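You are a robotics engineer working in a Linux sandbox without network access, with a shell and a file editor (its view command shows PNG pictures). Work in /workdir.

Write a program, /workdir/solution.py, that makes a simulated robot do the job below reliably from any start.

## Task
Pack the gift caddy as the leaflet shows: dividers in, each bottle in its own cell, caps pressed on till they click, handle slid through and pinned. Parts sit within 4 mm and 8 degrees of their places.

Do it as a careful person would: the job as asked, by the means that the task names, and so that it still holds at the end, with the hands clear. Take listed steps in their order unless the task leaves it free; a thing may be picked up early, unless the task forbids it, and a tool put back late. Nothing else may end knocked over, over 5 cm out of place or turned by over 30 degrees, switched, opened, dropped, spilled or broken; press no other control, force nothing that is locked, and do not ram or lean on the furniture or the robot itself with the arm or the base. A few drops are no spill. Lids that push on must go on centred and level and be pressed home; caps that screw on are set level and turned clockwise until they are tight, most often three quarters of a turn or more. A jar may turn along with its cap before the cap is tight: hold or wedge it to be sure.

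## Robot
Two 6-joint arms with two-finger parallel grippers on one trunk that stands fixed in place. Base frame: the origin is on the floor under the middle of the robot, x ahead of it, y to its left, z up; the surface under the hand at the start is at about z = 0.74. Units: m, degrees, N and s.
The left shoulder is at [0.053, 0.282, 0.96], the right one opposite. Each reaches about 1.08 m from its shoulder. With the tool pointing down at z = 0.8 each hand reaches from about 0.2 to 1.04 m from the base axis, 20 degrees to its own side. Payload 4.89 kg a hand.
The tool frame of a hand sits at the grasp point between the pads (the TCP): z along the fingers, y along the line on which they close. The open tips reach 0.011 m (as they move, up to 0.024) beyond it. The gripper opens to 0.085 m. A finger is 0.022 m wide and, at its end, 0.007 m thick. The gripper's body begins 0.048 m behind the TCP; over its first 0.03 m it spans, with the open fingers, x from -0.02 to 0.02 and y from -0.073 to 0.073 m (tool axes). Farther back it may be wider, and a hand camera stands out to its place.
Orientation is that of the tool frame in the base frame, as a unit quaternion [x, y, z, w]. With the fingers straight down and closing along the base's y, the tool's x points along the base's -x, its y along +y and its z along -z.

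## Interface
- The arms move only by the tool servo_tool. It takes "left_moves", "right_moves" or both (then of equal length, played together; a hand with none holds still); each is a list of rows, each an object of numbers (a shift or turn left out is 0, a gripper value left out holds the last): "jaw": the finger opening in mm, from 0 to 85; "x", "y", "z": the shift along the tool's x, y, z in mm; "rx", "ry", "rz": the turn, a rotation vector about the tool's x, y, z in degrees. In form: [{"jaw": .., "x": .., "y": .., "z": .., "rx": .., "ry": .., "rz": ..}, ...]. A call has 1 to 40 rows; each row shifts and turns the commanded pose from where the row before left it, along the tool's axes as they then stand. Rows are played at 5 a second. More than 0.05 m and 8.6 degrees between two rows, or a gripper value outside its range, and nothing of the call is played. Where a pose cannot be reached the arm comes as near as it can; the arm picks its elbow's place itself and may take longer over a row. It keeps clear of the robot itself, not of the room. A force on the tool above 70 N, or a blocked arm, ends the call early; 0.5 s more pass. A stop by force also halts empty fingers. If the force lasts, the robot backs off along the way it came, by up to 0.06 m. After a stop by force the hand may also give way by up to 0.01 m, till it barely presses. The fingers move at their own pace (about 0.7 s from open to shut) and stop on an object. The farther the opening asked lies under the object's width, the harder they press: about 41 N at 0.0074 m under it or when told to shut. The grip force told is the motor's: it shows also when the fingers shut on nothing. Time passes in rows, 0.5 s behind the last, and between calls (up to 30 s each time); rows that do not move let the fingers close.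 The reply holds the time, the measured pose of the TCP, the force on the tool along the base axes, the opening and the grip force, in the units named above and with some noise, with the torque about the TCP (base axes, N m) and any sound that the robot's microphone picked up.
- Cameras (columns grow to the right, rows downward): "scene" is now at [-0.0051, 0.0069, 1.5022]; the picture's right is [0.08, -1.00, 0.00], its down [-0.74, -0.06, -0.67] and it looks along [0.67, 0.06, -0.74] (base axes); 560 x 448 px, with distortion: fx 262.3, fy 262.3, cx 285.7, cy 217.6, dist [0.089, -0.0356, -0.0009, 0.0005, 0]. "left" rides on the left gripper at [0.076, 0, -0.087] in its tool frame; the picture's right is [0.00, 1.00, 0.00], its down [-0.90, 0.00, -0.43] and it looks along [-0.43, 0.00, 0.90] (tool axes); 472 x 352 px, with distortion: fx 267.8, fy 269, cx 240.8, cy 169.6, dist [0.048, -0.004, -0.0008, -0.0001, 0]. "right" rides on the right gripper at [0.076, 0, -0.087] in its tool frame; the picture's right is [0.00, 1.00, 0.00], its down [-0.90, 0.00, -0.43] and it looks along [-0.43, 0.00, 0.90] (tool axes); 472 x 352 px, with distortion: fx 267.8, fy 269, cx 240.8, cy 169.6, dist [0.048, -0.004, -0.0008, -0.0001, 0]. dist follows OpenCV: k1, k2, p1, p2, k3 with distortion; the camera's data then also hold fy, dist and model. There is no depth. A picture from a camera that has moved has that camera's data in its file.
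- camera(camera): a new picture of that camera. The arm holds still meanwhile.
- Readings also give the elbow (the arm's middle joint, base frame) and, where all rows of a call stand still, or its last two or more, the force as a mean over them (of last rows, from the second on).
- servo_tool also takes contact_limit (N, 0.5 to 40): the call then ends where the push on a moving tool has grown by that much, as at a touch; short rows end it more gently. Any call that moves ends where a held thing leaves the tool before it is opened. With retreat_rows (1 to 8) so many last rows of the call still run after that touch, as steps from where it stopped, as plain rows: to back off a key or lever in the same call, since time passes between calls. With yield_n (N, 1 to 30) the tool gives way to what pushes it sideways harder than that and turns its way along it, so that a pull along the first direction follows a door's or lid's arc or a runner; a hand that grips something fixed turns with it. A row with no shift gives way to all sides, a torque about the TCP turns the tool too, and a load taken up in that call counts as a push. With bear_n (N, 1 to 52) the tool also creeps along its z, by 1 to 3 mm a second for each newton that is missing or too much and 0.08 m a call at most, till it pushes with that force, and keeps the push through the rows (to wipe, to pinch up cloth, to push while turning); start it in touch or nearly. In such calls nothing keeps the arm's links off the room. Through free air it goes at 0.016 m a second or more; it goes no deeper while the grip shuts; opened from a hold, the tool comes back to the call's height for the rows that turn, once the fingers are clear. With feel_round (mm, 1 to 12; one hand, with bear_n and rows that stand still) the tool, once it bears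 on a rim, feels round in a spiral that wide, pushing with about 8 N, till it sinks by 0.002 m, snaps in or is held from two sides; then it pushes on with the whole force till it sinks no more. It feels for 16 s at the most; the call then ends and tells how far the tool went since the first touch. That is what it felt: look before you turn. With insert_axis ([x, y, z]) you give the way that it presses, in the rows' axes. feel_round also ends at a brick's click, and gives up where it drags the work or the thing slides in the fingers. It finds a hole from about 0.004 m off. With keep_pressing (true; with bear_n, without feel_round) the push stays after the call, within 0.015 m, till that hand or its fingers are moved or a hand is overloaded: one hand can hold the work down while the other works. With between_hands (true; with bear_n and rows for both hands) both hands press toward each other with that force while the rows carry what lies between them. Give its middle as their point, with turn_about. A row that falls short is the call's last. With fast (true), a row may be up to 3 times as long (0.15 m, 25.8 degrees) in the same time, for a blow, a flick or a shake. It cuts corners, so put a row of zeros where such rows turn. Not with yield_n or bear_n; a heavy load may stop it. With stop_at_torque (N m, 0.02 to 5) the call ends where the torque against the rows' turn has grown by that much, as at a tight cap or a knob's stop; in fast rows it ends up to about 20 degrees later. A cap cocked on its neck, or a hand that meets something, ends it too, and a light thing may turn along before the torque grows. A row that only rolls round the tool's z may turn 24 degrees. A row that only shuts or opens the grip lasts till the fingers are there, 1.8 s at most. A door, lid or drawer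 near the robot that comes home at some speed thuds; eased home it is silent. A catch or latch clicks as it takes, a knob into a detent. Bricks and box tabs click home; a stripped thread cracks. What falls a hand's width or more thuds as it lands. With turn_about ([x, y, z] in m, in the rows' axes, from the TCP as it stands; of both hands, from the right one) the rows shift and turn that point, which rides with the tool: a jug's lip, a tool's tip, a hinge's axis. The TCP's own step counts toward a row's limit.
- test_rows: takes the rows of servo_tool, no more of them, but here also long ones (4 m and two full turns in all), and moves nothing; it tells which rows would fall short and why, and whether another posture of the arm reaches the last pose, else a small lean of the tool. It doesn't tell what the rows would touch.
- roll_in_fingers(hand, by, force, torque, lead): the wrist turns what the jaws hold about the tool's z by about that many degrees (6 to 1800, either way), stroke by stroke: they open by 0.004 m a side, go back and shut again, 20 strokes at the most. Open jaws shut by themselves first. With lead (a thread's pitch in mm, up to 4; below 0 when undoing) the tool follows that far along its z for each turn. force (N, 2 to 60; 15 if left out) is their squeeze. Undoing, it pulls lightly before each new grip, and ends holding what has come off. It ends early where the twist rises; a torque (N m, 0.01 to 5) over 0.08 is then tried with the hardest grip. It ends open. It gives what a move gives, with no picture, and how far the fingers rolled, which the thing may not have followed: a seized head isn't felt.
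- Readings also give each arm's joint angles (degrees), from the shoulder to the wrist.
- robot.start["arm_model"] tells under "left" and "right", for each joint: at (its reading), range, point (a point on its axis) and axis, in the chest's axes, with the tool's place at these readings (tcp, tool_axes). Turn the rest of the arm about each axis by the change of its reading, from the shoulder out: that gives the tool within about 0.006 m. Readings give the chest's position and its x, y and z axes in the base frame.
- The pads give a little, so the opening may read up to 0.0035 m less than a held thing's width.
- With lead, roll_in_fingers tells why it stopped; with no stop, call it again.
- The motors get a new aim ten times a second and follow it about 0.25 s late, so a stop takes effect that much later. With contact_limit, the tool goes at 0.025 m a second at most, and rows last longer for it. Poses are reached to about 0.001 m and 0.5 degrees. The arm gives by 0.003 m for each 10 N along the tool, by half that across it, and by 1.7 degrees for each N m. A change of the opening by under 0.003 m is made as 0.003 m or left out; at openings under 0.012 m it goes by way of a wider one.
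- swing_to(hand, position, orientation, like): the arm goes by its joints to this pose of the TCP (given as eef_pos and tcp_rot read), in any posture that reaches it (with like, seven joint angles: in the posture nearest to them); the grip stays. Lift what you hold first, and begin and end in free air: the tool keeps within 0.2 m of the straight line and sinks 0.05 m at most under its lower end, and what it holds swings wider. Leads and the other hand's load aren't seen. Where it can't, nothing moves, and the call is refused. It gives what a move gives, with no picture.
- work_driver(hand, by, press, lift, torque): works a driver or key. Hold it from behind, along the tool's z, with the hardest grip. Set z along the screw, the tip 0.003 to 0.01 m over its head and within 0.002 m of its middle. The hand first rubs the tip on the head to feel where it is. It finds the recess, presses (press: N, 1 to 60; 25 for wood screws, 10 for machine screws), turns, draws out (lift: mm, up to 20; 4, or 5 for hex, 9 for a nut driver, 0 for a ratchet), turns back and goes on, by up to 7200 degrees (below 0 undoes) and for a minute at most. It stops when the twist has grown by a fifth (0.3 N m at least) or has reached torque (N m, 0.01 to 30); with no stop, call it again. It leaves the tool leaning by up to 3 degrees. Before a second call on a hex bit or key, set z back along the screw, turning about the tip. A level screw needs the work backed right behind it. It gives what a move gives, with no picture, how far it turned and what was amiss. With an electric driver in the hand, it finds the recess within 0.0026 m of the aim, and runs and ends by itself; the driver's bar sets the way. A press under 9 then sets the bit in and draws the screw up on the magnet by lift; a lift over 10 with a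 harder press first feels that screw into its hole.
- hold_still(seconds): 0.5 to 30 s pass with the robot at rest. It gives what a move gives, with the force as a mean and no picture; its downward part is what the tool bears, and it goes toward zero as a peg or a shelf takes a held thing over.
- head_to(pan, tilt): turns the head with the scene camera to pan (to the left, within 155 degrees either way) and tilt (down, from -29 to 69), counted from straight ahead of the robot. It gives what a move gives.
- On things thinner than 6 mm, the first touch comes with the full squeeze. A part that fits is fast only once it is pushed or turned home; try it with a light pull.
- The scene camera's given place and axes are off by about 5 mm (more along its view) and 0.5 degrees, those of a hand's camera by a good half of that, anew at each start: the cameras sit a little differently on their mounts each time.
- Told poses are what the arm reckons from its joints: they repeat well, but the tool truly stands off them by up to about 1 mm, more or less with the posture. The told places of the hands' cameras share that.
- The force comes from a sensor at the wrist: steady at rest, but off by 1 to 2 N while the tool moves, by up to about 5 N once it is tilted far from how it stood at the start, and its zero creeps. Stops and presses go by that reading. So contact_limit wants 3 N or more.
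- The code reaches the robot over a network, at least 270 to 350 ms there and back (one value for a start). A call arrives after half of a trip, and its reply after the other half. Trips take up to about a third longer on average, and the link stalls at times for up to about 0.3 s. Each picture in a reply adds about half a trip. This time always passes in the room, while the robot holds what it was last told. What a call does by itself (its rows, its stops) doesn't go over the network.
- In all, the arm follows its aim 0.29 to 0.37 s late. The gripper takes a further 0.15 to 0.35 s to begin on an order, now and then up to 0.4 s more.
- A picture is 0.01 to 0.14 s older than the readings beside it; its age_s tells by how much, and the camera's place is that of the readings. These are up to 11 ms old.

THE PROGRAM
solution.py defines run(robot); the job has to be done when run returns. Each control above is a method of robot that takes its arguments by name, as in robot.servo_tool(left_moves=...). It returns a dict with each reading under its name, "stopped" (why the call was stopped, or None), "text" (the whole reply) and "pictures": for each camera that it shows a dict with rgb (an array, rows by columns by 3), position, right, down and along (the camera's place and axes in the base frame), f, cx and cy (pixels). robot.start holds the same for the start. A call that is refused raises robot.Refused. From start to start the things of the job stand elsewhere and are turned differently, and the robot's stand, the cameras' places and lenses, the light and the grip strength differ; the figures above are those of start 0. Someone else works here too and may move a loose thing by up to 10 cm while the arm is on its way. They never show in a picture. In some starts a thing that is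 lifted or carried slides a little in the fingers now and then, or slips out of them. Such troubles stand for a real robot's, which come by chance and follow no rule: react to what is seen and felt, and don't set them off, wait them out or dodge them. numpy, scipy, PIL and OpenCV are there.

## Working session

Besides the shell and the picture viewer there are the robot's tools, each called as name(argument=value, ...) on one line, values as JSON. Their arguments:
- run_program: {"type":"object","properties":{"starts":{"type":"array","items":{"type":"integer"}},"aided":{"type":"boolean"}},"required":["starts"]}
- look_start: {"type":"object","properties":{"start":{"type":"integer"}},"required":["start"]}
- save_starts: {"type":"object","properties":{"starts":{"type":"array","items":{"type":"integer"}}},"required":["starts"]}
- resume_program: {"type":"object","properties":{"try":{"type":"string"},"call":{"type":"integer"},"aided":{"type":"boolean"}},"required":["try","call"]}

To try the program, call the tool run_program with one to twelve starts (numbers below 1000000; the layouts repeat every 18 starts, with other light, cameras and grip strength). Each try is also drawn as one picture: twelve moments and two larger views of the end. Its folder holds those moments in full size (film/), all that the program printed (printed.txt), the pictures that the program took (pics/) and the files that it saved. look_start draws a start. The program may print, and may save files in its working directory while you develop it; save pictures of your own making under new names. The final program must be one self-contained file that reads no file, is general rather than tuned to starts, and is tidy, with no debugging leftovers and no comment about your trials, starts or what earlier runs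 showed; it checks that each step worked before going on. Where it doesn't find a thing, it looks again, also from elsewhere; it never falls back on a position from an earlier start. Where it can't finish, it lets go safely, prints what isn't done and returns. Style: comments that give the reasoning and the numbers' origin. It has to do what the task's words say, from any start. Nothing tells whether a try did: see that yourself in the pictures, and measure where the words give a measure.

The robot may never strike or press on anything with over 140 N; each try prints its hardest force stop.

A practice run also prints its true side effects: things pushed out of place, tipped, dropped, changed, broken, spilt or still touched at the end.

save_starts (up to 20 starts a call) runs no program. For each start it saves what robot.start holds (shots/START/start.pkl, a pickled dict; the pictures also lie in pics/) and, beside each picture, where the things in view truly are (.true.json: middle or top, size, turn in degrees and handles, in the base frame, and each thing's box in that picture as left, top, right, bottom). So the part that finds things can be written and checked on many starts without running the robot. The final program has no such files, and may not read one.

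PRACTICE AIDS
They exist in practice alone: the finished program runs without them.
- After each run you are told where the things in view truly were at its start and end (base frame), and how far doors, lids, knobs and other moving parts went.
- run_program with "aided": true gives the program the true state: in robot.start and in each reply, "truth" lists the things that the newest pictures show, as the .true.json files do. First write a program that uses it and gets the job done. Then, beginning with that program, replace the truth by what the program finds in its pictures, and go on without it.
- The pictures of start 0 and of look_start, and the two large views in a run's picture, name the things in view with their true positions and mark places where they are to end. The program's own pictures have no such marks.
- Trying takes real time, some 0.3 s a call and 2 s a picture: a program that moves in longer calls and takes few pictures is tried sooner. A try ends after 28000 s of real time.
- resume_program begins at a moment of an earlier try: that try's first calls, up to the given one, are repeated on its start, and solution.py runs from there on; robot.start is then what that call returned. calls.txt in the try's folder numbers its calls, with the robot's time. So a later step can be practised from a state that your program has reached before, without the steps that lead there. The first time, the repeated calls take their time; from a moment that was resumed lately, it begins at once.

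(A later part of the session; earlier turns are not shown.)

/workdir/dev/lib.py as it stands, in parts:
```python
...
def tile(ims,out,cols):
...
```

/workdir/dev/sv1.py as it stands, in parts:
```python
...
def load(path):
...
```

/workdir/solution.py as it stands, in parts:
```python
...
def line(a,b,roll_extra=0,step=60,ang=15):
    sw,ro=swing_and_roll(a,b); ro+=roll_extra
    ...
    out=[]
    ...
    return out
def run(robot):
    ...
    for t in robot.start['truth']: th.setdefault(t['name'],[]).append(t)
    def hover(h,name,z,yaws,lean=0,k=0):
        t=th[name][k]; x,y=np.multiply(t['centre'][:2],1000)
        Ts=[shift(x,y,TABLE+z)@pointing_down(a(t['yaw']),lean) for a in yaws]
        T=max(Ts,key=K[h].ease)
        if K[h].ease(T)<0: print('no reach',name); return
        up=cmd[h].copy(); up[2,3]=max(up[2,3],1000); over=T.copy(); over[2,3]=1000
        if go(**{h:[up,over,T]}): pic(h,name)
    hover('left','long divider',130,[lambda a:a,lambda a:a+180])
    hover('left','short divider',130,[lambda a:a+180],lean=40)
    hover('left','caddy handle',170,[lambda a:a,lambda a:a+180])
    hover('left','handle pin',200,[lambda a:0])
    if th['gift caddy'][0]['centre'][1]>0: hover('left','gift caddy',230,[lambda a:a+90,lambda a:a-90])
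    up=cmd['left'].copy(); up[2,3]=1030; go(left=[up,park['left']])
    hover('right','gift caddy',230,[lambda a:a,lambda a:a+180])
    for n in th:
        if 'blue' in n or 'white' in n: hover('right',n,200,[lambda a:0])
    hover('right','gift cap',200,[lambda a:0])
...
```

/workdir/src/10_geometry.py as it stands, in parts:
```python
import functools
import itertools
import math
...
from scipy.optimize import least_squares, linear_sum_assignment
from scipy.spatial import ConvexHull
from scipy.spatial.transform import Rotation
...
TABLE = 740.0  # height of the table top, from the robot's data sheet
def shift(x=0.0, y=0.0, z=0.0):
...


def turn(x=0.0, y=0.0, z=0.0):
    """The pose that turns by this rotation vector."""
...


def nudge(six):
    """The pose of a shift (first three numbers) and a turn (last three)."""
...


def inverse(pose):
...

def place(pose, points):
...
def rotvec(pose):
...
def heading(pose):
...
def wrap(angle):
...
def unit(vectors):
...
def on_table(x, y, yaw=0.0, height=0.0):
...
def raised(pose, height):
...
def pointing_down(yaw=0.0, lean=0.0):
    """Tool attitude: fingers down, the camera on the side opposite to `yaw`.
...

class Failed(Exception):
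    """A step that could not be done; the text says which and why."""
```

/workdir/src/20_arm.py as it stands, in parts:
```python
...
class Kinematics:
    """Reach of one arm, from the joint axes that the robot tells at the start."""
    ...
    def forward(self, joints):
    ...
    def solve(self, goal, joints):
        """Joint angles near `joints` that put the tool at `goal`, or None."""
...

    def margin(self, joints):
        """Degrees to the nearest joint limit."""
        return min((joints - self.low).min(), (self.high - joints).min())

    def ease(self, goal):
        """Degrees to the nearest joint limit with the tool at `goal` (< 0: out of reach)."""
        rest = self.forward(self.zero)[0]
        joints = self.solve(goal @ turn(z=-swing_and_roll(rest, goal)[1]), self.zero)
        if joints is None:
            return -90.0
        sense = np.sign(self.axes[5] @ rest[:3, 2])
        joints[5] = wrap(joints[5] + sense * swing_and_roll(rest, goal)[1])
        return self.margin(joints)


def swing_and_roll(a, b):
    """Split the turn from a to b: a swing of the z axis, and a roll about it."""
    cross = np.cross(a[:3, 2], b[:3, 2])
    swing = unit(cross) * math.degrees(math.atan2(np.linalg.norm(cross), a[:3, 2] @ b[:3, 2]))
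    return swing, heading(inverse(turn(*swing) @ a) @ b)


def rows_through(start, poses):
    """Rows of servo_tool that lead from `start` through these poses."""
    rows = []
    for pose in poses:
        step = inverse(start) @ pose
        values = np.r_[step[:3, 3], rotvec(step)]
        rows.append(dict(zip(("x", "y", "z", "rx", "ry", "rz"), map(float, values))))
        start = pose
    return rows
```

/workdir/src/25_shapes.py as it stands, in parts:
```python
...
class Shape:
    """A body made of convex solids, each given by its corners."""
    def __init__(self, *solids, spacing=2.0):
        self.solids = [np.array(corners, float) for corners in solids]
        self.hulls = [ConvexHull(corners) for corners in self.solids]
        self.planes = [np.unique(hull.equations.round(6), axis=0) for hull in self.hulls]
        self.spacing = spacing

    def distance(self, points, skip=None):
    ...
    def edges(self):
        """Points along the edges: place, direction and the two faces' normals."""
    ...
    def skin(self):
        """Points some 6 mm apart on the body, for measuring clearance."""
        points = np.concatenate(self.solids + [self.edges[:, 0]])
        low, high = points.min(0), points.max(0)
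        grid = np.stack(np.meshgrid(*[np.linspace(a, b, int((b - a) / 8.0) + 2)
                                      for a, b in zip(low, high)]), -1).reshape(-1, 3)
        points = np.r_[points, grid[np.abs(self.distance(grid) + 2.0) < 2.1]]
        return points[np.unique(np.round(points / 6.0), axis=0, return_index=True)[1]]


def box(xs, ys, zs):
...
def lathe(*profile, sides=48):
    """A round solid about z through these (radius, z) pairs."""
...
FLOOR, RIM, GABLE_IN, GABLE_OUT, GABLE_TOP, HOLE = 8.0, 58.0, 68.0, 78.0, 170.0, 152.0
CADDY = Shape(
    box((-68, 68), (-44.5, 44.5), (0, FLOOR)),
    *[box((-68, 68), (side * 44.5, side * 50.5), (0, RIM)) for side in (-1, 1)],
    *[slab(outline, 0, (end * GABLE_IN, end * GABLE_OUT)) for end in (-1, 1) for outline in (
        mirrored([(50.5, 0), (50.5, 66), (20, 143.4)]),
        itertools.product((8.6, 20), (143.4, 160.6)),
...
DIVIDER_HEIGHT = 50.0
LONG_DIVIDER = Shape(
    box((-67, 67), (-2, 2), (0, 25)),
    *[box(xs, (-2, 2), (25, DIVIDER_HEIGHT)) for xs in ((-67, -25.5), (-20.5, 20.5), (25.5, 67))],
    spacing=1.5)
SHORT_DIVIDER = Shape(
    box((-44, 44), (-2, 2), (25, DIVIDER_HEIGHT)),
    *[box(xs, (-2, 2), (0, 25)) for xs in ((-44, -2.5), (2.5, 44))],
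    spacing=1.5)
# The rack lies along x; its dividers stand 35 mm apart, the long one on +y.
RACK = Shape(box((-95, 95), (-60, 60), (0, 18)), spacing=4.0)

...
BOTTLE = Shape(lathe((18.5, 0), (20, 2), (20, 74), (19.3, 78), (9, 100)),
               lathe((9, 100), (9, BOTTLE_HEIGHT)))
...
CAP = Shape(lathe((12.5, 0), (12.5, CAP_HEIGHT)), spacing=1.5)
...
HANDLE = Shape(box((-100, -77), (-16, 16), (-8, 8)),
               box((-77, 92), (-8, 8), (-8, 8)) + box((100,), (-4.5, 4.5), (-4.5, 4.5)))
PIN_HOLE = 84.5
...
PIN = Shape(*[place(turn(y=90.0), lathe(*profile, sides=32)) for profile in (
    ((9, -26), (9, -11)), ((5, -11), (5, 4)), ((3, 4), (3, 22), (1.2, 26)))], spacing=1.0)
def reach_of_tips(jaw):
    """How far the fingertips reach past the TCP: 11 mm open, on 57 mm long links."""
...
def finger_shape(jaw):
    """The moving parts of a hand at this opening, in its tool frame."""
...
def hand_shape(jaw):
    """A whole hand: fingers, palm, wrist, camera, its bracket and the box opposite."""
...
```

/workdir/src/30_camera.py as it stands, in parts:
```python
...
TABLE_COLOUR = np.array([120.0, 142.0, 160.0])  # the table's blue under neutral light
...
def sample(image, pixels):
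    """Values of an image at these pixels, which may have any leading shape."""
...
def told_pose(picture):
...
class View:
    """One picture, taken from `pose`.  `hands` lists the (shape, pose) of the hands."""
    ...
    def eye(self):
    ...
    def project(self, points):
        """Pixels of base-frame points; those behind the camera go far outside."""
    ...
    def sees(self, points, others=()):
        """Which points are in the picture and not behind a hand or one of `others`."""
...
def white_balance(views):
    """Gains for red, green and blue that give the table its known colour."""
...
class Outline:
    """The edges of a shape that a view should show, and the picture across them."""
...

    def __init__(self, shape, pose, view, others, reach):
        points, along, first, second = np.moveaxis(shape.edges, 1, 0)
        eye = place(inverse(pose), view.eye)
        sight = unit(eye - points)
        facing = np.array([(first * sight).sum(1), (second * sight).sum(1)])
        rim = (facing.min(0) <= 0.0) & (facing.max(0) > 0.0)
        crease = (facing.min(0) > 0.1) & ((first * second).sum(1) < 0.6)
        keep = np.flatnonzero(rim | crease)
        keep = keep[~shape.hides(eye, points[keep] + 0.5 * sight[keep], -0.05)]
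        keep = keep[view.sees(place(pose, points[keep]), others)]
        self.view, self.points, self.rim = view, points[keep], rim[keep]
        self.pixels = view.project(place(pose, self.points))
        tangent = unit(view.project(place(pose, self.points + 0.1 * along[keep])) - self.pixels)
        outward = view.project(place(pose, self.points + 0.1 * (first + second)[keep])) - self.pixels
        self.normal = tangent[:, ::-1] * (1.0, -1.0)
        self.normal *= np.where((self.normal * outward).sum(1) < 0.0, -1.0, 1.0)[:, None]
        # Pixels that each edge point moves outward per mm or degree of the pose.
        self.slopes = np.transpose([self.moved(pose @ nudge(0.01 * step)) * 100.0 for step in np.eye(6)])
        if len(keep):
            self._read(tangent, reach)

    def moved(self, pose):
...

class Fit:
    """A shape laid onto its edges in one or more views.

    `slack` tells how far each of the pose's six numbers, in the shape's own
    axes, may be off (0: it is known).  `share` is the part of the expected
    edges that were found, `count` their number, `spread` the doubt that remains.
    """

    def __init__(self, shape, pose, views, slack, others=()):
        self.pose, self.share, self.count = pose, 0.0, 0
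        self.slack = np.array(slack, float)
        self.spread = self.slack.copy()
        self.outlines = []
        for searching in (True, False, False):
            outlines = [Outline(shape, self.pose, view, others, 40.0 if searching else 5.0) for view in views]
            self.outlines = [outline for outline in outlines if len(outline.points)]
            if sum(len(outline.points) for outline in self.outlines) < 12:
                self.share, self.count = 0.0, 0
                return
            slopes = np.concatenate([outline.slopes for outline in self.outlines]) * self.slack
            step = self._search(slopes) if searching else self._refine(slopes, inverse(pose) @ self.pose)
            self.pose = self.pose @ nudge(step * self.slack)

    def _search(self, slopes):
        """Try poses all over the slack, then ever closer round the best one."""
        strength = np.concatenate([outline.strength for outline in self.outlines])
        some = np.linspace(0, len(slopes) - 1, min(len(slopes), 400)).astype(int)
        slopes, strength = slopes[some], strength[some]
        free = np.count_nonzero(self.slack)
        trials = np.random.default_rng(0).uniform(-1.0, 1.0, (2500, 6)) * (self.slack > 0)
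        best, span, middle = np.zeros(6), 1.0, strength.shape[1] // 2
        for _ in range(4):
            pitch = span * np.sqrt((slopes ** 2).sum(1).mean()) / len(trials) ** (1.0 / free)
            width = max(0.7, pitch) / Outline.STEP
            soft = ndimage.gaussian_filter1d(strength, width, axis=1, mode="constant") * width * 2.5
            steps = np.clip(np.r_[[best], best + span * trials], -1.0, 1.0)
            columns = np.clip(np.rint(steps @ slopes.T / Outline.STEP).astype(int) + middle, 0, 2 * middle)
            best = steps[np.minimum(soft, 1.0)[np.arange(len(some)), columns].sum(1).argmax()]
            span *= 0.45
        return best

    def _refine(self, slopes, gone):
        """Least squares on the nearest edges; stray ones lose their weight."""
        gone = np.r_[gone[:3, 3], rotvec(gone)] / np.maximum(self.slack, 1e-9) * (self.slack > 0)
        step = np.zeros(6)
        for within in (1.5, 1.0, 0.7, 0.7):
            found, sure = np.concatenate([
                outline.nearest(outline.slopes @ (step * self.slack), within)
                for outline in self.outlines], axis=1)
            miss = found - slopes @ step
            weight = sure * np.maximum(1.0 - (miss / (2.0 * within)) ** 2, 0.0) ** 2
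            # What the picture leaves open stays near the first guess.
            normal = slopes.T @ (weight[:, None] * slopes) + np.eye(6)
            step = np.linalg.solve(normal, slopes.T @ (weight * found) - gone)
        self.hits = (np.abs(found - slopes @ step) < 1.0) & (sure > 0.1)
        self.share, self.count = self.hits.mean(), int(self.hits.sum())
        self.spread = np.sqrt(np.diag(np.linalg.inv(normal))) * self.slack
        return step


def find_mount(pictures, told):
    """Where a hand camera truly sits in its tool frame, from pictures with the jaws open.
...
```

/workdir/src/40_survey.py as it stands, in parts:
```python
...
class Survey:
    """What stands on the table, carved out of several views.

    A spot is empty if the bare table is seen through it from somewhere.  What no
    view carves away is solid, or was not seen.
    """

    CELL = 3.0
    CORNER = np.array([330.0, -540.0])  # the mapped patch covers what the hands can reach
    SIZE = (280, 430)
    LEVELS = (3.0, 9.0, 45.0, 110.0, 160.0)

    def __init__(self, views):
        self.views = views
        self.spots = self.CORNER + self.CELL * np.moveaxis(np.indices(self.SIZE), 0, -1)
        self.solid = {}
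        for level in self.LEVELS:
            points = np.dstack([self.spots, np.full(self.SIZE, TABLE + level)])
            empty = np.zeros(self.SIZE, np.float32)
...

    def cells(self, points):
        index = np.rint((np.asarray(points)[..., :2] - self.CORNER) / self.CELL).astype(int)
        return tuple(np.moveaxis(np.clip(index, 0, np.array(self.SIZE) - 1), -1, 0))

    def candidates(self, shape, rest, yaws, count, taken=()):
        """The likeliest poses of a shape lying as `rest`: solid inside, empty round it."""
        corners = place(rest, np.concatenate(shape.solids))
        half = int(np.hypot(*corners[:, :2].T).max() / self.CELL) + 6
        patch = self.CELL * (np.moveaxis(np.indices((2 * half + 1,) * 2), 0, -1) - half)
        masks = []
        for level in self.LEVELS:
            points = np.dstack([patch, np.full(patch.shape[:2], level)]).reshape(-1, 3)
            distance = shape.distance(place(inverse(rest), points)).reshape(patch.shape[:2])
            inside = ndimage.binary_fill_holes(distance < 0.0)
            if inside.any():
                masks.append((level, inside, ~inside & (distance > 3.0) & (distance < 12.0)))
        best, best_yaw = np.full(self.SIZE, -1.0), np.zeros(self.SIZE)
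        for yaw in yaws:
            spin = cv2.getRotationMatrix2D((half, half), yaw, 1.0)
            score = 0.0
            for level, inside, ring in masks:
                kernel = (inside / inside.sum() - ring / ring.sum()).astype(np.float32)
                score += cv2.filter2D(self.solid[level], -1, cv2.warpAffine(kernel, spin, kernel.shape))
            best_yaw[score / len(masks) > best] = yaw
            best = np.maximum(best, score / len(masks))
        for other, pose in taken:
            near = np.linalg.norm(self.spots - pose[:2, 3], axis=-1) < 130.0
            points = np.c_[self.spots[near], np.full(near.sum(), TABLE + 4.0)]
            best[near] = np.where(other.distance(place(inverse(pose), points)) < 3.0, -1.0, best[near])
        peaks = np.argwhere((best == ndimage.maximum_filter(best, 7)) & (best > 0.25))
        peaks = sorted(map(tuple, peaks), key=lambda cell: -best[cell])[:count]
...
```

```bash
cd /workdir && python3 - <<'E'
s=open('src/10_geometry.py').read()
s=s.replace('''class Failed(Exception):
    """A step that could not be done; the text says which and why."""
''','''def mean_pose(poses):
    pose = shift(*np.mean(poses, axis=0)[:3, 3])
    pose[:3, :3] = Rotation.from_matrix(np.array(poses)[:, :3, :3]).mean().as_matrix()
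    return pose


class Failed(Exception):
    """A step that did not work; the text says which and why."""
''').replace("import functools\n","import dataclasses\nimport functools\n")
open('src/10_geometry.py','w').write(s)

s=open('src/20_arm.py').read()
a=s.index('    def ease(self, goal):'); b=s.index('def swing_and_roll')
s=s[:a]+'''    def posture(self, goal):
        """Joint angles for the tool at `goal`, elbow up as at the start, or None."""
        roll = swing_and_roll(self.tool, goal)[1]
        joints = self.solve(goal @ turn(z=-roll), self.zero)
        if joints is not None:
            joints[5] = wrap(joints[5] + roll * np.sign(self.axes[5] @ self.tool[:3, 2]))
        return joints

    def margin(self, joints):
        """Degrees to the nearest joint limit (below 0: out of reach)."""
        return -90.0 if joints is None else min((joints - self.low).min(), (self.high - joints).min())

    def spine(self, joints):
        """Points along the middle of the forearm and the wrist."""
        points = self.forward(joints)[2]
        return np.concatenate([np.linspace(points[k], points[k + 1], 6) for k in (2, 3, 4)])


'''+s[b:]
a=s.index('    def margin(self, joints):\n        """Degrees to the nearest joint limit."""'); b=s.index('    def posture')
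s=s[:a]+s[b:]
s=s.replace('def rows_through','''def line(a, b, step, long_way=False):
    """Poses from a straight to b, `step` apart (a degree counts 4 mm), slower at both ends."""
    swing, roll = swing_and_roll(a, b)
    if long_way:
        roll -= math.copysign(360.0, roll)
    way = b[:3, 3] - a[:3, 3]
    length = max(np.linalg.norm(way), 4.0 * math.hypot(np.linalg.norm(swing), roll))
    count = max(math.ceil(length / step), 1)
    shares = np.minimum((np.arange(count + 1) + 0.5) / count, 1.0)
    return [shift(*(a[:3, 3] + share * way)) @ turn(*(swing * share)) @ shift(*-a[:3, 3]) @ a
            @ turn(z=roll * share) for share in shares]


def rows_through''')
open('src/20_arm.py','w').write(s)

s=open('src/25_shapes.py').read()
s=s.replace('RACK = Shape(box((-95, 95), (-60, 60), (0, 18)), spacing=4.0)','RACK = Shape(box((-100, 100), (-58, 58), (0, 20)), spacing=4.0)')
s=s.replace('''        self.spacing = spacing
''','''        self.corners = np.concatenate(self.solids + [np.zeros((0, 3))])
        self.spacing = spacing
''').replace("points = np.concatenate(self.solids + [self.edges[:, 0]])","points = np.r_[self.corners, self.edges[:, 0]]")
s=s.replace("box((-77, 92), (-8, 8), (-8, 8)) + box((100,), (-4.5, 4.5), (-4.5, 4.5))","box((-77, 92.5), (-8, 8), (-8, 8)) + box((100,), (-5, 5), (-5, 5))")
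open('src/25_shapes.py','w').write(s)

s=open('src/30_camera.py').read()
s=s.replace("def __init__(self, shape, pose, view, others, reach):","def __init__(self, shape, pose, view, others, reach, moves):")
s=s.replace("""        # Pixels that each edge point moves outward per mm or degree of the pose.
        self.slopes = np.transpose([self.moved(pose @ nudge(0.01 * step)) * 100.0 for step in np.eye(6)])
""","""        # Pixels that each edge point goes outward with each of the small `moves`.
        self.slopes = np.transpose([self.moved(pose @ move) for move in moves])
""")
a=s.index('class Fit:'); b=s.index('    def _search')
s=s[:a]+'''class Fit:
    """A shape laid onto its edges in one or more views.

    `slack` tells how far it may be shifted along and turned about each of its own
    axes, or those of `frame` (0: not at all).  `share` is the part of the expected
    edges that were found, `count` their number, `spread` the doubt that remains.
    """

    def __init__(self, shape, pose, views, slack, others=(), frame=None):
        frame = np.eye(4) if frame is None else inverse(pose) @ frame
        back = inverse(frame)
        self.pose, self.share, self.count = pose, 0.0, 0
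        self.slack = np.array(slack, float)
        self.spread = self.slack.copy()
        moves = [frame @ nudge(step) @ back for step in 0.001 * np.diag(self.slack)]
        for searching in (True, False, False):
            outlines = [Outline(shape, self.pose, view, others, 40.0 if searching else 5.0, moves)
                        for view in views]
            self.outlines = [outline for outline in outlines if len(outline.points)]
            if sum(len(outline.points) for outline in self.outlines) < 12:
                self.share, self.count = 0.0, 0
                return
            for outline in self.outlines:
                outline.slopes *= 1000.0
            slopes = np.concatenate([outline.slopes for outline in self.outlines])
            gone = back @ inverse(pose) @ self.pose @ frame
            step = self._search(slopes) if searching else self._refine(slopes, gone)
            self.pose = self.pose @ frame @ nudge(step * self.slack) @ back

'''+s[b:]
s=s.replace("outline.nearest(outline.slopes @ (step * self.slack), within)","outline.nearest(outline.slopes @ step, within)")
open('src/30_camera.py','w').write(s)
s=open('src/40_survey.py').read()
s=s.replace("corners = place(rest, np.concatenate(shape.solids))","corners = place(rest, shape.corners)")
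s=s.replace("LEVELS = (3.0, 9.0, 45.0, 110.0, 160.0)","LEVELS = (3.0, 9.0, 45.0, 110.0, 160.0)")
s=s.rstrip()+'''

    def backdrop(self, taken):
        """Points on the large things at the back of the table: leaflet, carton, board."""
        solid = (self.solid[self.LEVELS[0]] > 0.5) & (self.spots[..., 0] > 750.0)
        for shape, pose in taken:
            solid[self.footprint(shape, pose, 12.0)] = False
        # What stays unseen behind a bottle is narrower than 70 mm.
        disc = cv2.getStructuringElement(cv2.MORPH_ELLIPSE, (23, 23))
        points, below = [np.zeros((0, 3))], 0.0
        for level, top in zip(self.LEVELS[1:], self.LEVELS[2:] + (310.0,)):
            solid &= self.solid[level] > 0.5
            solid = cv2.morphologyEx(solid.astype(np.uint8), cv2.MORPH_OPEN, disc) > 0
            rim = self.spots[solid & ~ndimage.binary_erosion(solid, border_value=1)][::3]
            points += [np.c_[rim, np.full(len(rim), TABLE + z)] for z in np.arange(below, top, 12.0)]
            below = top
        return np.concatenate(points)
'''
s=s.replace('''            near = np.linalg.norm(self.spots - pose[:2, 3], axis=-1) < 130.0
            points = np.c_[self.spots[near], np.full(near.sum(), TABLE + 4.0)]
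            best[near] = np.where(other.distance(place(inverse(pose), points)) < 3.0, -1.0, best[near])
''','''            best[self.footprint(other, pose, 3.0)] = -1.0
''')
a=s.index('    def cells'); b=s.index('    def candidates')
s=s[:a]+'''    def footprint(self, shape, pose, margin):
        """The cells under a shape, and within `margin` of them."""
        cells = np.rint((place(pose, shape.corners)[:, :2] - self.CORNER) / self.CELL).astype(np.int32)
        mask = cv2.fillConvexPoly(np.zeros(self.SIZE, np.uint8), cv2.convexHull(cells[:, ::-1].copy()), 1)
        return cv2.dilate(mask, np.ones((3, 3)), iterations=round(margin / self.CELL)) > 0

'''+s[b:]
open('src/40_survey.py','w').write(s)
E
cat > src/50_hands.py <<'E'


# ---------------------------------------------------------------------------
# The hands
# ---------------------------------------------------------------------------

class Arm:
    """One arm with its hand and camera."""

    STRIDE = 60.0  # mm a row through free air

    def __init__(self, robot, name):
        self.robot, self.name = robot, name
        self.side = 1.0 if name == "left" else -1.0
        self.kinematics = Kinematics(robot.start, name)
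        self.load = None  # the part in the fingers
        self.hold = None  # its pose in the tool frame
        self.read(robot.start)

    def read(self, reply):
        self.pose = shift(*np.multiply(reply[self.name + "_eef_pos"], 1000.0))
        self.pose[:3, :3] = Rotation.from_quat(reply[self.name + "_tcp_rot"]).as_matrix()
        self.joints = np.array(reply[self.name + "_joint angles"])[self.kinematics.used]
        self.width = reply[self.name + "_grip_width"] * 1000.0
        self.force = np.array(reply[self.name + "_wrist_force"])
        self.text = reply["text"]
        if self.load:
            self.load.pose = self.pose @ self.hold

    def play(self, poses, jaw=None, **options):
        """Run through these poses; tells why the call was stopped, or None.

        The rows count from the measured pose, so errors do not add up.
        """
        rows = rows_through(self.pose, poses)
        if jaw is not None:
            rows[0]["jaw"] = float(np.clip(jaw, 0.0, 85.0))
        for first in range(0, len(rows), 40):
            reply = self.robot.servo_tool(**{self.name + "_moves": rows[first:first + 40]}, **options)
            self.read(reply)
            note("   stop", self.name, reply["stopped"], self.force) if reply["stopped"] else 0  #dev
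            if reply["stopped"]:
                return reply["stopped"]
        return None

    def move(self, *goals, jaw=None):
        """Go straight from goal to goal, where nothing should be in the way."""
        legs = [line(a, b, 40.0) for a, b in zip((self.pose,) + goals, goals)]
        self.follow(legs, jaw)

    def follow(self, legs, jaw=None):
        # A row at rest after each leg keeps the arm from cutting the corner.
        stopped = self.play([pose for leg in legs for pose in leg + leg[-1:]], jaw, fast=True)
        if stopped:
            raise Failed(f"the {self.name} hand was stopped: {stopped}")

    def set_jaw(self, jaw):
        self.play([self.pose], jaw)

    def snap(self):
        return self.robot.camera(camera=self.name)["pictures"][self.name]

    def calibrate(self, shots):
        """Learn the camera's mount and colours from (tool pose, picture) pairs, jaws open."""
        pictures = [picture for _, picture in shots]
        self.told_mount = mean_pose([inverse(pose) @ told_pose(picture) for pose, picture in shots])
        self.mount = find_mount(pictures, self.told_mount)
        self.gains = white_balance([View(picture, told_pose(picture)) for picture in pictures])

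    def view(self, picture):
        # The picture tells the tool's attitude with more digits than the readings.
        tool = told_pose(picture) @ inverse(self.told_mount)
        return tool, View(picture, tool @ self.mount, self.gains, [(finger_shape(self.jaw), tool)])

    def look(self):
        self.pose, view = self.view(self.snap())
        if self.load:
            self.load.pose = self.pose @ self.hold
        return view

    @property
    def jaw(self):
        return min(max(round(self.width), 0), 85)
E
cat > src/55_parts.py <<'E'


# ---------------------------------------------------------------------------
# The parts, how they are held and where the leaflet puts them
# ---------------------------------------------------------------------------

def grip(point, width, bite, yaw=0.0, lean=0.0):
    """The tool's pose in a part's frame, with `point` lying `bite` behind the fingertips."""
    return shift(*point) @ pointing_down(yaw, lean) @ shift(z=bite - reach_of_tips(width))


@dataclasses.dataclass(eq=False)
class Kind:
    shape: Shape
    width: float   # between the pads; they always close along the part's y
    twins: list    # turns that leave it looking the same
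    grips: list    # those with which it can be packed, the best first
    rest: np.ndarray  # how it lies on the table
    play: float = 8.0   # how much wider the jaws open to let go
    gate: float = 0.0   # the length of its way in, from the first touch to its seat
    above: float = 0.0  # from how far off its seat that way is free


HALF_TURNS = [np.eye(4), turn(z=180.0)]
ALL_ROUND = [turn(z=yaw) for yaw in range(0, 360, 15)]

# The caddy is carried by the top of a gable.
CADDY_KIND = Kind(CADDY, 10.0, [np.eye(4)], [
    grip((end * 73.0, 0, GABLE_TOP), 10, 24, yaw, lean)
    for lean in (0, 15, -15, 30) for end in (-1, 1) for yaw in (-90, 90)], np.eye(4))
RACK_KIND = Kind(RACK, 0.0, HALF_TURNS, [], np.eye(4))

# The hand is wider than the room between the gables.  These grips come from a search
# for the most clearance in the shapes above: the long divider is held near one end, so
# that the camera passes over the gable, and the short ones with the hand leaning out
# over the wall, where the gables are narrow.
LONG_KIND = Kind(LONG_DIVIDER, 4.0, HALF_TURNS, [grip((43, 0, DIVIDER_HEIGHT), 4, 11, 180, 14)],
                 shift(y=25, z=2) @ turn(x=90), play=6.0, gate=RIM - FLOOR, above=GABLE_TOP)
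SHORT_KIND = Kind(SHORT_DIVIDER, 4.0, HALF_TURNS, [grip((-23, 0, DIVIDER_HEIGHT), 4, 9, 180, 43)],
                  shift(y=25, z=2) @ turn(x=90), play=6.0, gate=RIM - FLOOR, above=90.0)
BOTTLE_KIND = Kind(BOTTLE, 18.0, ALL_ROUND,
                   [grip((0, 0, 114), 18, 11, 0, lean) for lean in (0, 8, -8, 16, -16, 25, -25)],
                   np.eye(4), gate=RIM - FLOOR, above=90.0)
CAP_KIND = Kind(CAP, 25.0, ALL_ROUND,
                [grip((0, 0, 14), 25, 6, 0, lean) for lean in (0, 8, -8, 16, -16, 25, -25)],
                np.eye(4), play=6.0, gate=18.0, above=60.0)
# Leaning back, the camera sees along the handle to its tip.
HANDLE_KIND = Kind(HANDLE, 32.0, [np.eye(4), turn(x=180.0)],
                   [grip((-90, 0, 1), 32, 2, 0, lean) for lean in (-30, -24)],
                   shift(z=8), gate=177.0, above=190.0)
# Leaning 45 degrees, the hand takes the pin lying and sets it upright.
PIN_KIND = Kind(PIN, 18.0, [turn(x=roll) for roll in range(0, 360, 15)],
                [grip((-19, 0, 0), 18, 1, 180, 45)], shift(z=9), gate=22.0, above=50.0)


@dataclasses.dataclass(eq=False)
class Part:
    name: str
    kind: Kind
    seat: np.ndarray = None  # in the caddy's frame
    pose: np.ndarray = None  # where it was last seen
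    packed: bool = False

    @property
    def body(self):
        return self.kind.shape, self.pose


# The bottles' cells as the leaflet shows them, back row first, with the colour of each
# label as the cameras see it under neutral light.
CELLS = {"blue": (-46.0, 23.2), "green": (0.0, 23.2), "white": (46.0, 23.2),
         "purple": (-46.0, -23.2), "red": (0.0, -23.2), "yellow": (46.0, -23.2)}
LABELS = {"blue": (20, 85, 165), "green": (45, 120, 65), "white": (170, 170, 170),
          "purple": (70, 50, 110), "red": (170, 35, 30), "yellow": (170, 145, 20)}


def surface_colours(pose, points, normals, views, others):
    """The colours at these points of a thing, wherever a view faces them."""
    points, normals = place(pose, points), normals @ pose[:3, :3].T
    colours = [np.zeros((0, 3))]
    for view in views:
        facing = points[(unit(view.eye - points) * normals).sum(1) > 0.3]
        facing = facing[view.sees(facing, others)]
        if len(facing):
            colours.append(sample(view.colour, view.project(facing)))
    return np.concatenate(colours)


def label_votes(pose, views, others):
    """For each of LABELS, the share of a bottle's label that has this hue."""
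    points = np.array(lathe(*[(20, z) for z in range(18, 66, 6)], sides=36))
    colours = surface_colours(pose, points, unit(points * (1, 1, 0)), views, others) + 5.0
    known = np.r_[list(LABELS.values()), [TABLE_COLOUR]] + 5.0
    nearest = (unit(colours) @ unit(known).T).argmax(1)
    return np.bincount(nearest, minlength=len(known))[:-1] / (len(colours) + 20.0)


def label_in_front(pose, views, others):
    """Whether the caddy's red label is on the -y side of this pose (None: not seen)."""
    votes = []
    for side in (-1.0, 1.0):
        points = np.array(box(range(-42, 43, 4), (side * 50.5,), range(15, 47, 4)))
        colours = surface_colours(pose, points, np.tile((0, side, 0), (len(points), 1)), views, others)
        if len(colours) > 40:
            # Green over red is about 0.45 on the label and 0.72 on the wood.
            votes.append((np.median(colours[:, 1] / (colours[:, 0] + 1.0)) - 0.6) * side)
    return sum(votes) > 0.0 if abs(sum(votes)) > 0.06 else None
E
cat > src/60_scene.py <<'E'


# ---------------------------------------------------------------------------
# What is known about the table
# ---------------------------------------------------------------------------

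class Scene:
    """The parts in the leaflet's order, where they are, and what else is in the way."""

    def __init__(self):
        self.caddy = Part("caddy", CADDY_KIND)
        self.rack = Part("rack", RACK_KIND)
        self.dividers = [Part("long divider", LONG_KIND, shift(z=FLOOR))] + [
            Part("short divider", SHORT_KIND, shift(x, 0, FLOOR) @ turn(z=90)) for x in (-23, 23)]
        self.bottles = [Part(name + " bottle", BOTTLE_KIND, shift(*cell, FLOOR)) for name, cell in CELLS.items()]
        self.caps = [Part("cap", CAP_KIND) for _ in CELLS]
        self.handle = Part("handle", HANDLE_KIND, shift(-1, 0, HOLE))
        self.pin = Part("pin", PIN_KIND, shift(PIN_HOLE - 1, 0, HOLE + 12) @ turn(y=90))
        self.parts = [self.caddy, self.rack] + self.dividers + self.bottles + self.caps + [self.handle, self.pin]
        self.backdrop = np.zeros((0, 3))

    def bodies(self, *ignored):
        return [part.body for part in self.parts if part.pose is not None and part not in ignored]

    def obstacles(self, *ignored):
        return Obstacles(np.concatenate(
            [self.backdrop] + [place(pose, shape.skin) for shape, pose in self.bodies(*ignored)]))

    def set_caddy(self, pose):
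        for part in self.parts:
            if part.packed:
                part.pose = pose @ inverse(self.caddy.pose) @ part.pose
        self.caddy.pose = pose

    def spot(self, survey, shape, rest, count, slack):
        """Up to `count` places where this shape lies, carved out and then checked by its edges."""
        turns = slack[5] > 0
        fits = []
        for score, pose in survey.candidates(shape, rest, range(0, 360, 6) if turns else [0], count + 3,
                                             self.bodies()):
            views = sorted((view for view in survey.views if view.sees(pose[None, :3, 3], self.bodies())[0]),
                           key=lambda view: np.linalg.norm(view.eye - pose[:3, 3]))[:5]
            fit = max((Fit(shape, pose @ twin, views, slack, self.bodies()) for twin in HALF_TURNS[:1 + turns]),
                      key=lambda fit: fit.share)
            note("  spot", round(score, 2), round(fit.share, 2), fit.count, fit.pose[:2, 3])  #dev
            if fit.share > 0.45:
                fits.append((score + fit.share, fit.pose))
        poses = []
        for _, pose in sorted(fits, key=lambda fit: -fit[0]):
            if all(shape.distance(place(inverse(other) @ pose, shape.skin)).min() > 0.0 for other in poses):
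                poses.append(pose)
        return poses[:count]

    def identify(self, survey):
        """Give a pose to every part that has none and that the survey shows."""
        if self.caddy.pose is None:
            for pose in self.spot(survey, CADDY, np.eye(4), 1, (8, 8, 0, 0, 0, 6)):
                front = label_in_front(pose, survey.views, self.bodies())
                if front is not None:
                    self.caddy.pose = pose if front else pose @ turn(z=180.0)
        if self.rack.pose is None:
            for pose in self.spot(survey, RACK, np.eye(4), 1, (10, 10, 0, 0, 0, 6)):
                self.read_rack(pose, survey.views)
        missing = [bottle for bottle in self.bottles if bottle.pose is None]
        if missing:
            poses = self.spot(survey, BOTTLE, np.eye(4), len(missing), (8, 8, 0, 0, 0, 0))
            wanted = [self.bottles.index(bottle) for bottle in missing]
            votes = np.array([label_votes(pose, survey.views, self.bodies() + [
                (BOTTLE, other) for other in poses if other is not pose]) for pose in poses]).reshape(-1, 6)
            note(votes)  #dev
            for row, column in zip(*linear_sum_assignment(-votes[:, wanted])):
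                if votes[row, wanted[column]] > 0.15:
                    missing[column].pose = poses[row]
        for parts, slack in (([self.handle], (12, 6, 0, 0, 0, 4)), (self.caps, (6, 6, 0, 0, 0, 0)),
                             ([self.pin], (10, 6, 0, 0, 0, 12))):
            missing = [part for part in parts if part.pose is None]
            if missing:
                kind = missing[0].kind
                for part, pose in zip(missing, self.spot(survey, kind.shape, kind.rest, len(missing), slack)):
                    part.pose = pose

    def read_rack(self, pose, views):
        """The dividers stand in the rack 35 mm apart and 6 mm up, the long one outermost."""
        views = sorted(views, key=lambda view: np.linalg.norm(view.eye - pose[:3, 3]))[:6]
        self.rack.pose = max((pose @ twin for twin in HALF_TURNS), key=lambda rack: Fit(
            LONG_DIVIDER, rack @ shift(0, 35, 6), views, (2, 2, 0, 0, 0, 1), [(RACK, rack)]).share)
        for divider, y in zip(self.dividers, (35, 0, -35)):
            divider.pose = self.rack.pose @ shift(0, y, 6)


class Obstacles:
    """Points on the things that a hand, its load and its arm must keep clear of."""

    FAR = 40.0          # larger gaps are not told apart
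    ARM_RADIUS = 60.0

    def __init__(self, points):
        self.points = points
        self.tree = cKDTree(points[::4])

    def gap(self, shape, pose):
        local = place(inverse(pose), self.points)
        low, high = shape.corners.min(0) - self.FAR, shape.corners.max(0) + self.FAR
        return shape.distance(local[((local > low) & (local < high)).all(1)]).min(initial=self.FAR)

    def arm_gap(self, kinematics, joints):
        spine = kinematics.spine(joints)
        return min(self.tree.query(spine)[0].min(), spine[:, 2].min() - TABLE) - self.ARM_RADIUS
E
sed -i 's/from scipy.spatial import ConvexHull/from scipy.spatial import ConvexHull, cKDTree/' src/10_geometry.py
cat > src/70_job.py <<'E'


# ---------------------------------------------------------------------------
# Getting about
# ---------------------------------------------------------------------------

class Workshop:
    """Both arms over the scene: looking round, and moving without touching anything."""

    # Poses of the left hand (x, y, z, yaw, lean) from which, with their mirror images
    # for the right one, each spot of the table is seen from several sides.
    OUTLOOKS = ((600, 330, 1100, 0, 20), (600, 330, 1100, 90, 0), (740, 330, 1090, 90, 25),
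                (830, 330, 1090, 130, 25), (780, 300, 1090, 0, -5), (700, 330, 1090, -90, 20),
                (620, 300, 1080, -70, -20))
    MIDDLE = 75.0  # y of the middle of the laid table

    def __init__(self, robot):
        self.robot = robot
        self.arms = [Arm(robot, "left"), Arm(robot, "right")]
        self.scene = Scene()

    def move_both(self, goals, jaw=None):
        rows = {}
        for arm, goal in zip(self.arms, goals):
            rows[arm.name + "_moves"] = rows_through(arm.pose, line(arm.pose, goal, arm.STRIDE))
            if jaw is not None:
                rows[arm.name + "_moves"][0]["jaw"] = jaw
        count = max(map(len, rows.values())) + 1
        reply = self.robot.servo_tool(fast=True, **{
            name: moves + [{}] * (count - len(moves)) for name, moves in rows.items()})
        for arm in self.arms:
            arm.read(reply)

    def survey(self):
        """Look the table over with both hand cameras, from above everything on it."""
        shots = [[(arm.pose, self.robot.start["pictures"][arm.name])] for arm in self.arms]
        for x, y, z, yaw, lean in self.OUTLOOKS:
            self.move_both([shift(x, self.MIDDLE + arm.side * (y - self.MIDDLE), z)
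                            @ pointing_down(arm.side * yaw, lean) for arm in self.arms])
            for arm, taken in zip(self.arms, shots):
                taken.append((arm.pose, arm.snap()))
        self.move_both([self.parking(arm) for arm in self.arms])
        views = []
        for arm, taken in zip(self.arms, shots):
            arm.calibrate(taken)
            views += [arm.view(picture)[1] for _, picture in taken]
        survey = Survey(views)
        self.scene.identify(survey)
        self.scene.backdrop = survey.backdrop(self.scene.bodies())

    @staticmethod
    def parking(arm):
        return shift(450, arm.side * 490, 1080) @ pointing_down()

    def take_turn(self, arm):
        """Only one arm works at a time; the other waits at its own side."""
        for other in self.arms:
            if other is not arm and gap(other.pose, self.parking(other))[0] > 20.0:
                self.travel(other, self.parking(other))

    def comfort(self, arm, poses, jaw, obstacles):
        """The least room, in mm, that the hand and the arm have at these poses.

        A degree of a joint's remaining range counts as one mm.
        """
        least = obstacles.FAR
        for pose in poses:
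            least = min(least, obstacles.gap(hand_shape(jaw), pose))
            if least < 0.0:
                return least
            joints = arm.kinematics.posture(pose)
            least = min(least, arm.kinematics.margin(joints))
            if least < 0.0:
                return least
            least = min(least, obstacles.arm_gap(arm.kinematics, joints))
        return least

    def travel(self, arm, goal, jaw=None):
        """Go up, across and down to `goal`, by the lowest way that is free."""
        obstacles = self.scene.obstacles(arm.load)
        bodies = [(hand_shape(max(arm.jaw, round(jaw or 0))), np.eye(4))]
        if arm.load:
            bodies.append((arm.load.kind.shape, arm.hold))

        def room(pose):
            return min(obstacles.gap(shape, pose @ local) for shape, local in bodies)

        def via(pose, height):
            """Above `pose`, and nearer to the shoulder if that is out of reach."""
            lowest = min(place(pose @ local, shape.corners)[:, 2].min() for shape, local in bodies)
            pose = raised(pose, max(TABLE + height - lowest, 0.0))
            for _ in range(8):
                joints = arm.kinematics.posture(pose)
                if joints is not None and joints[2] > 15.0:
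                    break
                pose = shift(*(25.0 * unit(arm.kinematics.points[0] - pose[:3, 3])[:2])) @ pose
            return pose

        def room_along(legs):
            """Least room on the way; straight up or down, that of the end will do."""
            least, joints = obstacles.FAR, arm.joints
            for leg, allowance in zip(legs, (18.0 - room(arm.pose), 0.0, 18.0 - room(goal))):
                for pose in leg:
                    joints = arm.kinematics.solve(pose, joints)
                    if arm.kinematics.margin(joints) < -3.0:
                        return -90.0
                    least = min(least, room(pose) + max(allowance, 0.0), obstacles.arm_gap(arm.kinematics, joints))
                    if least < 0.0:
                        return least
            return least

        # Someone may have moved a bottle, so long ways pass over bottle height anyway.
        near = np.linalg.norm((goal - arm.pose)[:2, 3]) < 40.0
        best = (-90.0, None)
        for height, long_way in itertools.product((0, 140, 190, 230, 320)[not near:], (False, True)):
            stops = [arm.pose, via(arm.pose, height), via(goal, height), goal]
            ways = list(zip(stops, stops[1:], (False, long_way, False)))
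            least = room_along([line(a, b, 20.0, turned) for a, b, turned in ways])
            best = max(best, (least, ways), key=lambda option: option[0])
            if least > 15.0:
                break
        note("  travel", arm.name, goal[:3, 3], "room", round(best[0]), "h", height, long_way)  #dev
        if best[0] < 4.0:
            raise Failed(f"the {arm.name} arm has no free way")
        arm.follow([line(a, b, arm.STRIDE, turned) for a, b, turned in best[1]
                    if turned or max(gap(a, b)) > 0.01] or [[goal]], jaw)


# ---------------------------------------------------------------------------
# The job
# ---------------------------------------------------------------------------

class Packer(Workshop):

    HOVER = 60.0  # from this far above a grip the camera has the part in its middle

    # -- seeing

    def see(self, part, view, slack, frame=None):
        fit = Fit(*part.body, [view], slack, self.scene.bodies(part), frame)
        show(part, fit)  #dev
        return fit

    def see_caddy(self, view):
        # Height and tilt are left a little free: they take up the arm's own errors.
        fit = self.see(self.scene.caddy, view, (6, 6, 1.5, 0.3, 0.3, 4))
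        if fit.share < 0.5:
            raise Failed("the caddy is not where it was")
        self.scene.set_caddy(fit.pose)

    def see_load(self, arm, view):
        """Measure how the part sits in the fingers: it can shift and swing only between the pads."""
        pads = arm.pose @ shift(z=reach_of_tips(arm.jaw) - 8.0)
        fit = self.see(arm.load, view, (3, 0.3, 3, 0.3, 3, 0.3), pads)
        if fit.share < 0.4:
            raise Failed(f"the {arm.load.name} has slipped")
        arm.load.pose = fit.pose
        arm.hold = inverse(arm.pose) @ fit.pose

    # -- planning

    def way_in(self, part, distance):
        """The shift in the caddy's frame from a part's seat back along its way in."""
        return shift(x=-distance) if part is self.scene.handle else shift(z=distance)

    def best_seat(self, arm, part, held, caddy, obstacles):
        """Of the ways round that a part may go in, the one with most room: (room, seat)."""
        kind, best = part.kind, (-90.0, None)
        for twin in kind.twins:
            poses = [caddy @ self.way_in(part, distance) @ part.seat @ twin @ held
                     for distance in (0.0, kind.above / 3, kind.above)]
            if poses[0][2, 2] < -0.5:
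                room = self.comfort(arm, poses, round(kind.width + kind.play), obstacles)
                best = max(best, (room, part.seat @ twin), key=lambda option: option[0])
        return best

    def best_pick(self, arm, part, held, obstacles):
        """Of the sides from which a part can be taken, the one with most room: (room, its pose)."""
        best = (-90.0, None)
        for twin in part.kind.twins:
            tool = part.pose @ twin @ held
            jaw = round(part.kind.width + 16.0)
            if tool[2, 2] < -0.5 and place(tool, hand_shape(jaw).corners)[:, 2].min() > TABLE:
                room = self.comfort(arm, [tool, raised(tool, self.HOVER)], jaw, obstacles)
                # Of equally roomy ones, that with the camera toward the robot turns the wrist least.
                best = max(best, (min(room, 20.0) - tool[0, 0], part.pose @ twin), key=lambda option: option[0])
        return best

    def plan(self, part):
        """Choose the arm and the grip with which a part can be both taken and packed."""
        obstacles = self.scene.obstacles(part)
        arms = sorted(self.arms, key=lambda arm: -arm.side * (part.pose[1, 3] - self.MIDDLE))
        best = (-90.0,)
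        for arm, held in itertools.product(arms, part.kind.grips):
            taking, pose = self.best_pick(arm, part, held, obstacles)
            if taking > 0.0:
                seating, seat = self.best_seat(arm, part, held, self.scene.caddy.pose, obstacles)
                best = max(best, (min(taking, seating), arm, held, pose, seat), key=lambda option: option[0])
                if best[0] > 8.0:
                    break
        note("plan", part.name, round(best[0], 1), best[1].name if len(best) > 1 else "")  #dev
        if best[0] < 1.0:
            raise Failed(f"no hand can bring the {part.name} to its place")
        _, arm, held, part.pose, part.seat = best
        return arm, held

    def stations(self):
        """Places for the caddy, the handiest first: near the robot, label toward it."""
        spots = itertools.product(range(540, 781, 20), range(-140, 301, 20), range(-180, 180, 15))
        for x, y, yaw in sorted(spots, key=lambda spot: math.hypot(
                spot[0] - 620, spot[1] - self.MIDDLE) + 2.0 * abs(wrap(spot[2] + 90))):
            yield on_table(x, y, yaw)

    def serves(self, station):
        """Whether all that is still to go in can go in with the caddy standing there."""
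        scene = self.scene
        loose = scene.obstacles(scene.caddy, *[part for part in scene.parts if part.packed])
        obstacles = Obstacles(np.r_[loose.points, place(station, CADDY.skin)])
        return all(self.best_seat(self.arms[0], part, part.kind.grips[0], station, obstacles)[0] > 3.0
                   for part in scene.dividers + [scene.handle, scene.pin] if not part.packed)

    # -- handling

    def grasp(self, arm, part, held):
        """Look at a part from close above, then take it."""
        self.take_turn(arm)
        width = part.kind.width
        self.travel(arm, raised(part.pose @ held, self.HOVER), jaw=width + 16.0)
        round_part = part.kind.twins is ALL_ROUND
        fit = self.see(part, arm.look(), (8, 8, 0, 0, 0, 0 if round_part else 8))
        if fit.share < 0.5:
            raise Failed(f"the {part.name} is not where it was")
        part.pose = fit.pose
        tool = part.pose @ held
        arm.move(raised(tool, 30.0))
        arm.move(tool)
        arm.set_jaw(width - 6.0)
        note("  grasp", six(inverse(tool) @ arm.pose), "w", round(arm.width, 1), arm.force)  #dev
        if not width - 4.0 < arm.width < width + 2.0:
            raise Failed(f"the fingers missed the {part.name}")
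        # The pads centre the part between them; along them it stays as it stood.
        miss = (inverse(tool) @ arm.pose)[:3, 3]
        arm.load, arm.hold = part, shift(-miss[0], 0.0, -miss[2]) @ inverse(held)

    def creep(self, arm, goal, limit, step):
        """Go toward `goal` until the push has grown by `limit`; tells whether it did."""
        return bool(arm.play(line(arm.pose, goal, step), contact_limit=limit))

    def release(self, arm):
        part, arm.load = arm.load, None
        arm.set_jaw(part.kind.width + part.kind.play)

    def move_caddy(self):
        scene = self.scene
        loose = scene.obstacles(scene.caddy)
        for station in self.stations():
            if loose.gap(CADDY, station) < 38.0 or not self.serves(station):
                continue
            for held, arm in itertools.product(CADDY_KIND.grips, self.arms):
                poses = [raised(pose @ held, height) for pose in (scene.caddy.pose, station)
                         for height in (0.0, self.HOVER)]
                if self.comfort(arm, poses, 26, loose) > 12.0:
                    note("station", station[:2, 3], heading(station))  #dev
                    self.grasp(arm, scene.caddy, held)
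                    arm.move(raised(arm.pose, 20.0))
                    self.see_load(arm, arm.look())
                    self.travel(arm, raised(station, 20.0) @ inverse(arm.hold))
                    self.see_load(arm, arm.look())
                    arm.move(raised(station, 6.0) @ inverse(arm.hold))
                    self.creep(arm, raised(station, -2.0) @ inverse(arm.hold), 4.0, 2.0)
                    self.release(arm)
                    arm.move(raised(arm.pose, self.HOVER))
                    scene.caddy.pose = station
                    self.see_caddy(arm.look())
                    return
        raise Failed("there is no room to work round the caddy")

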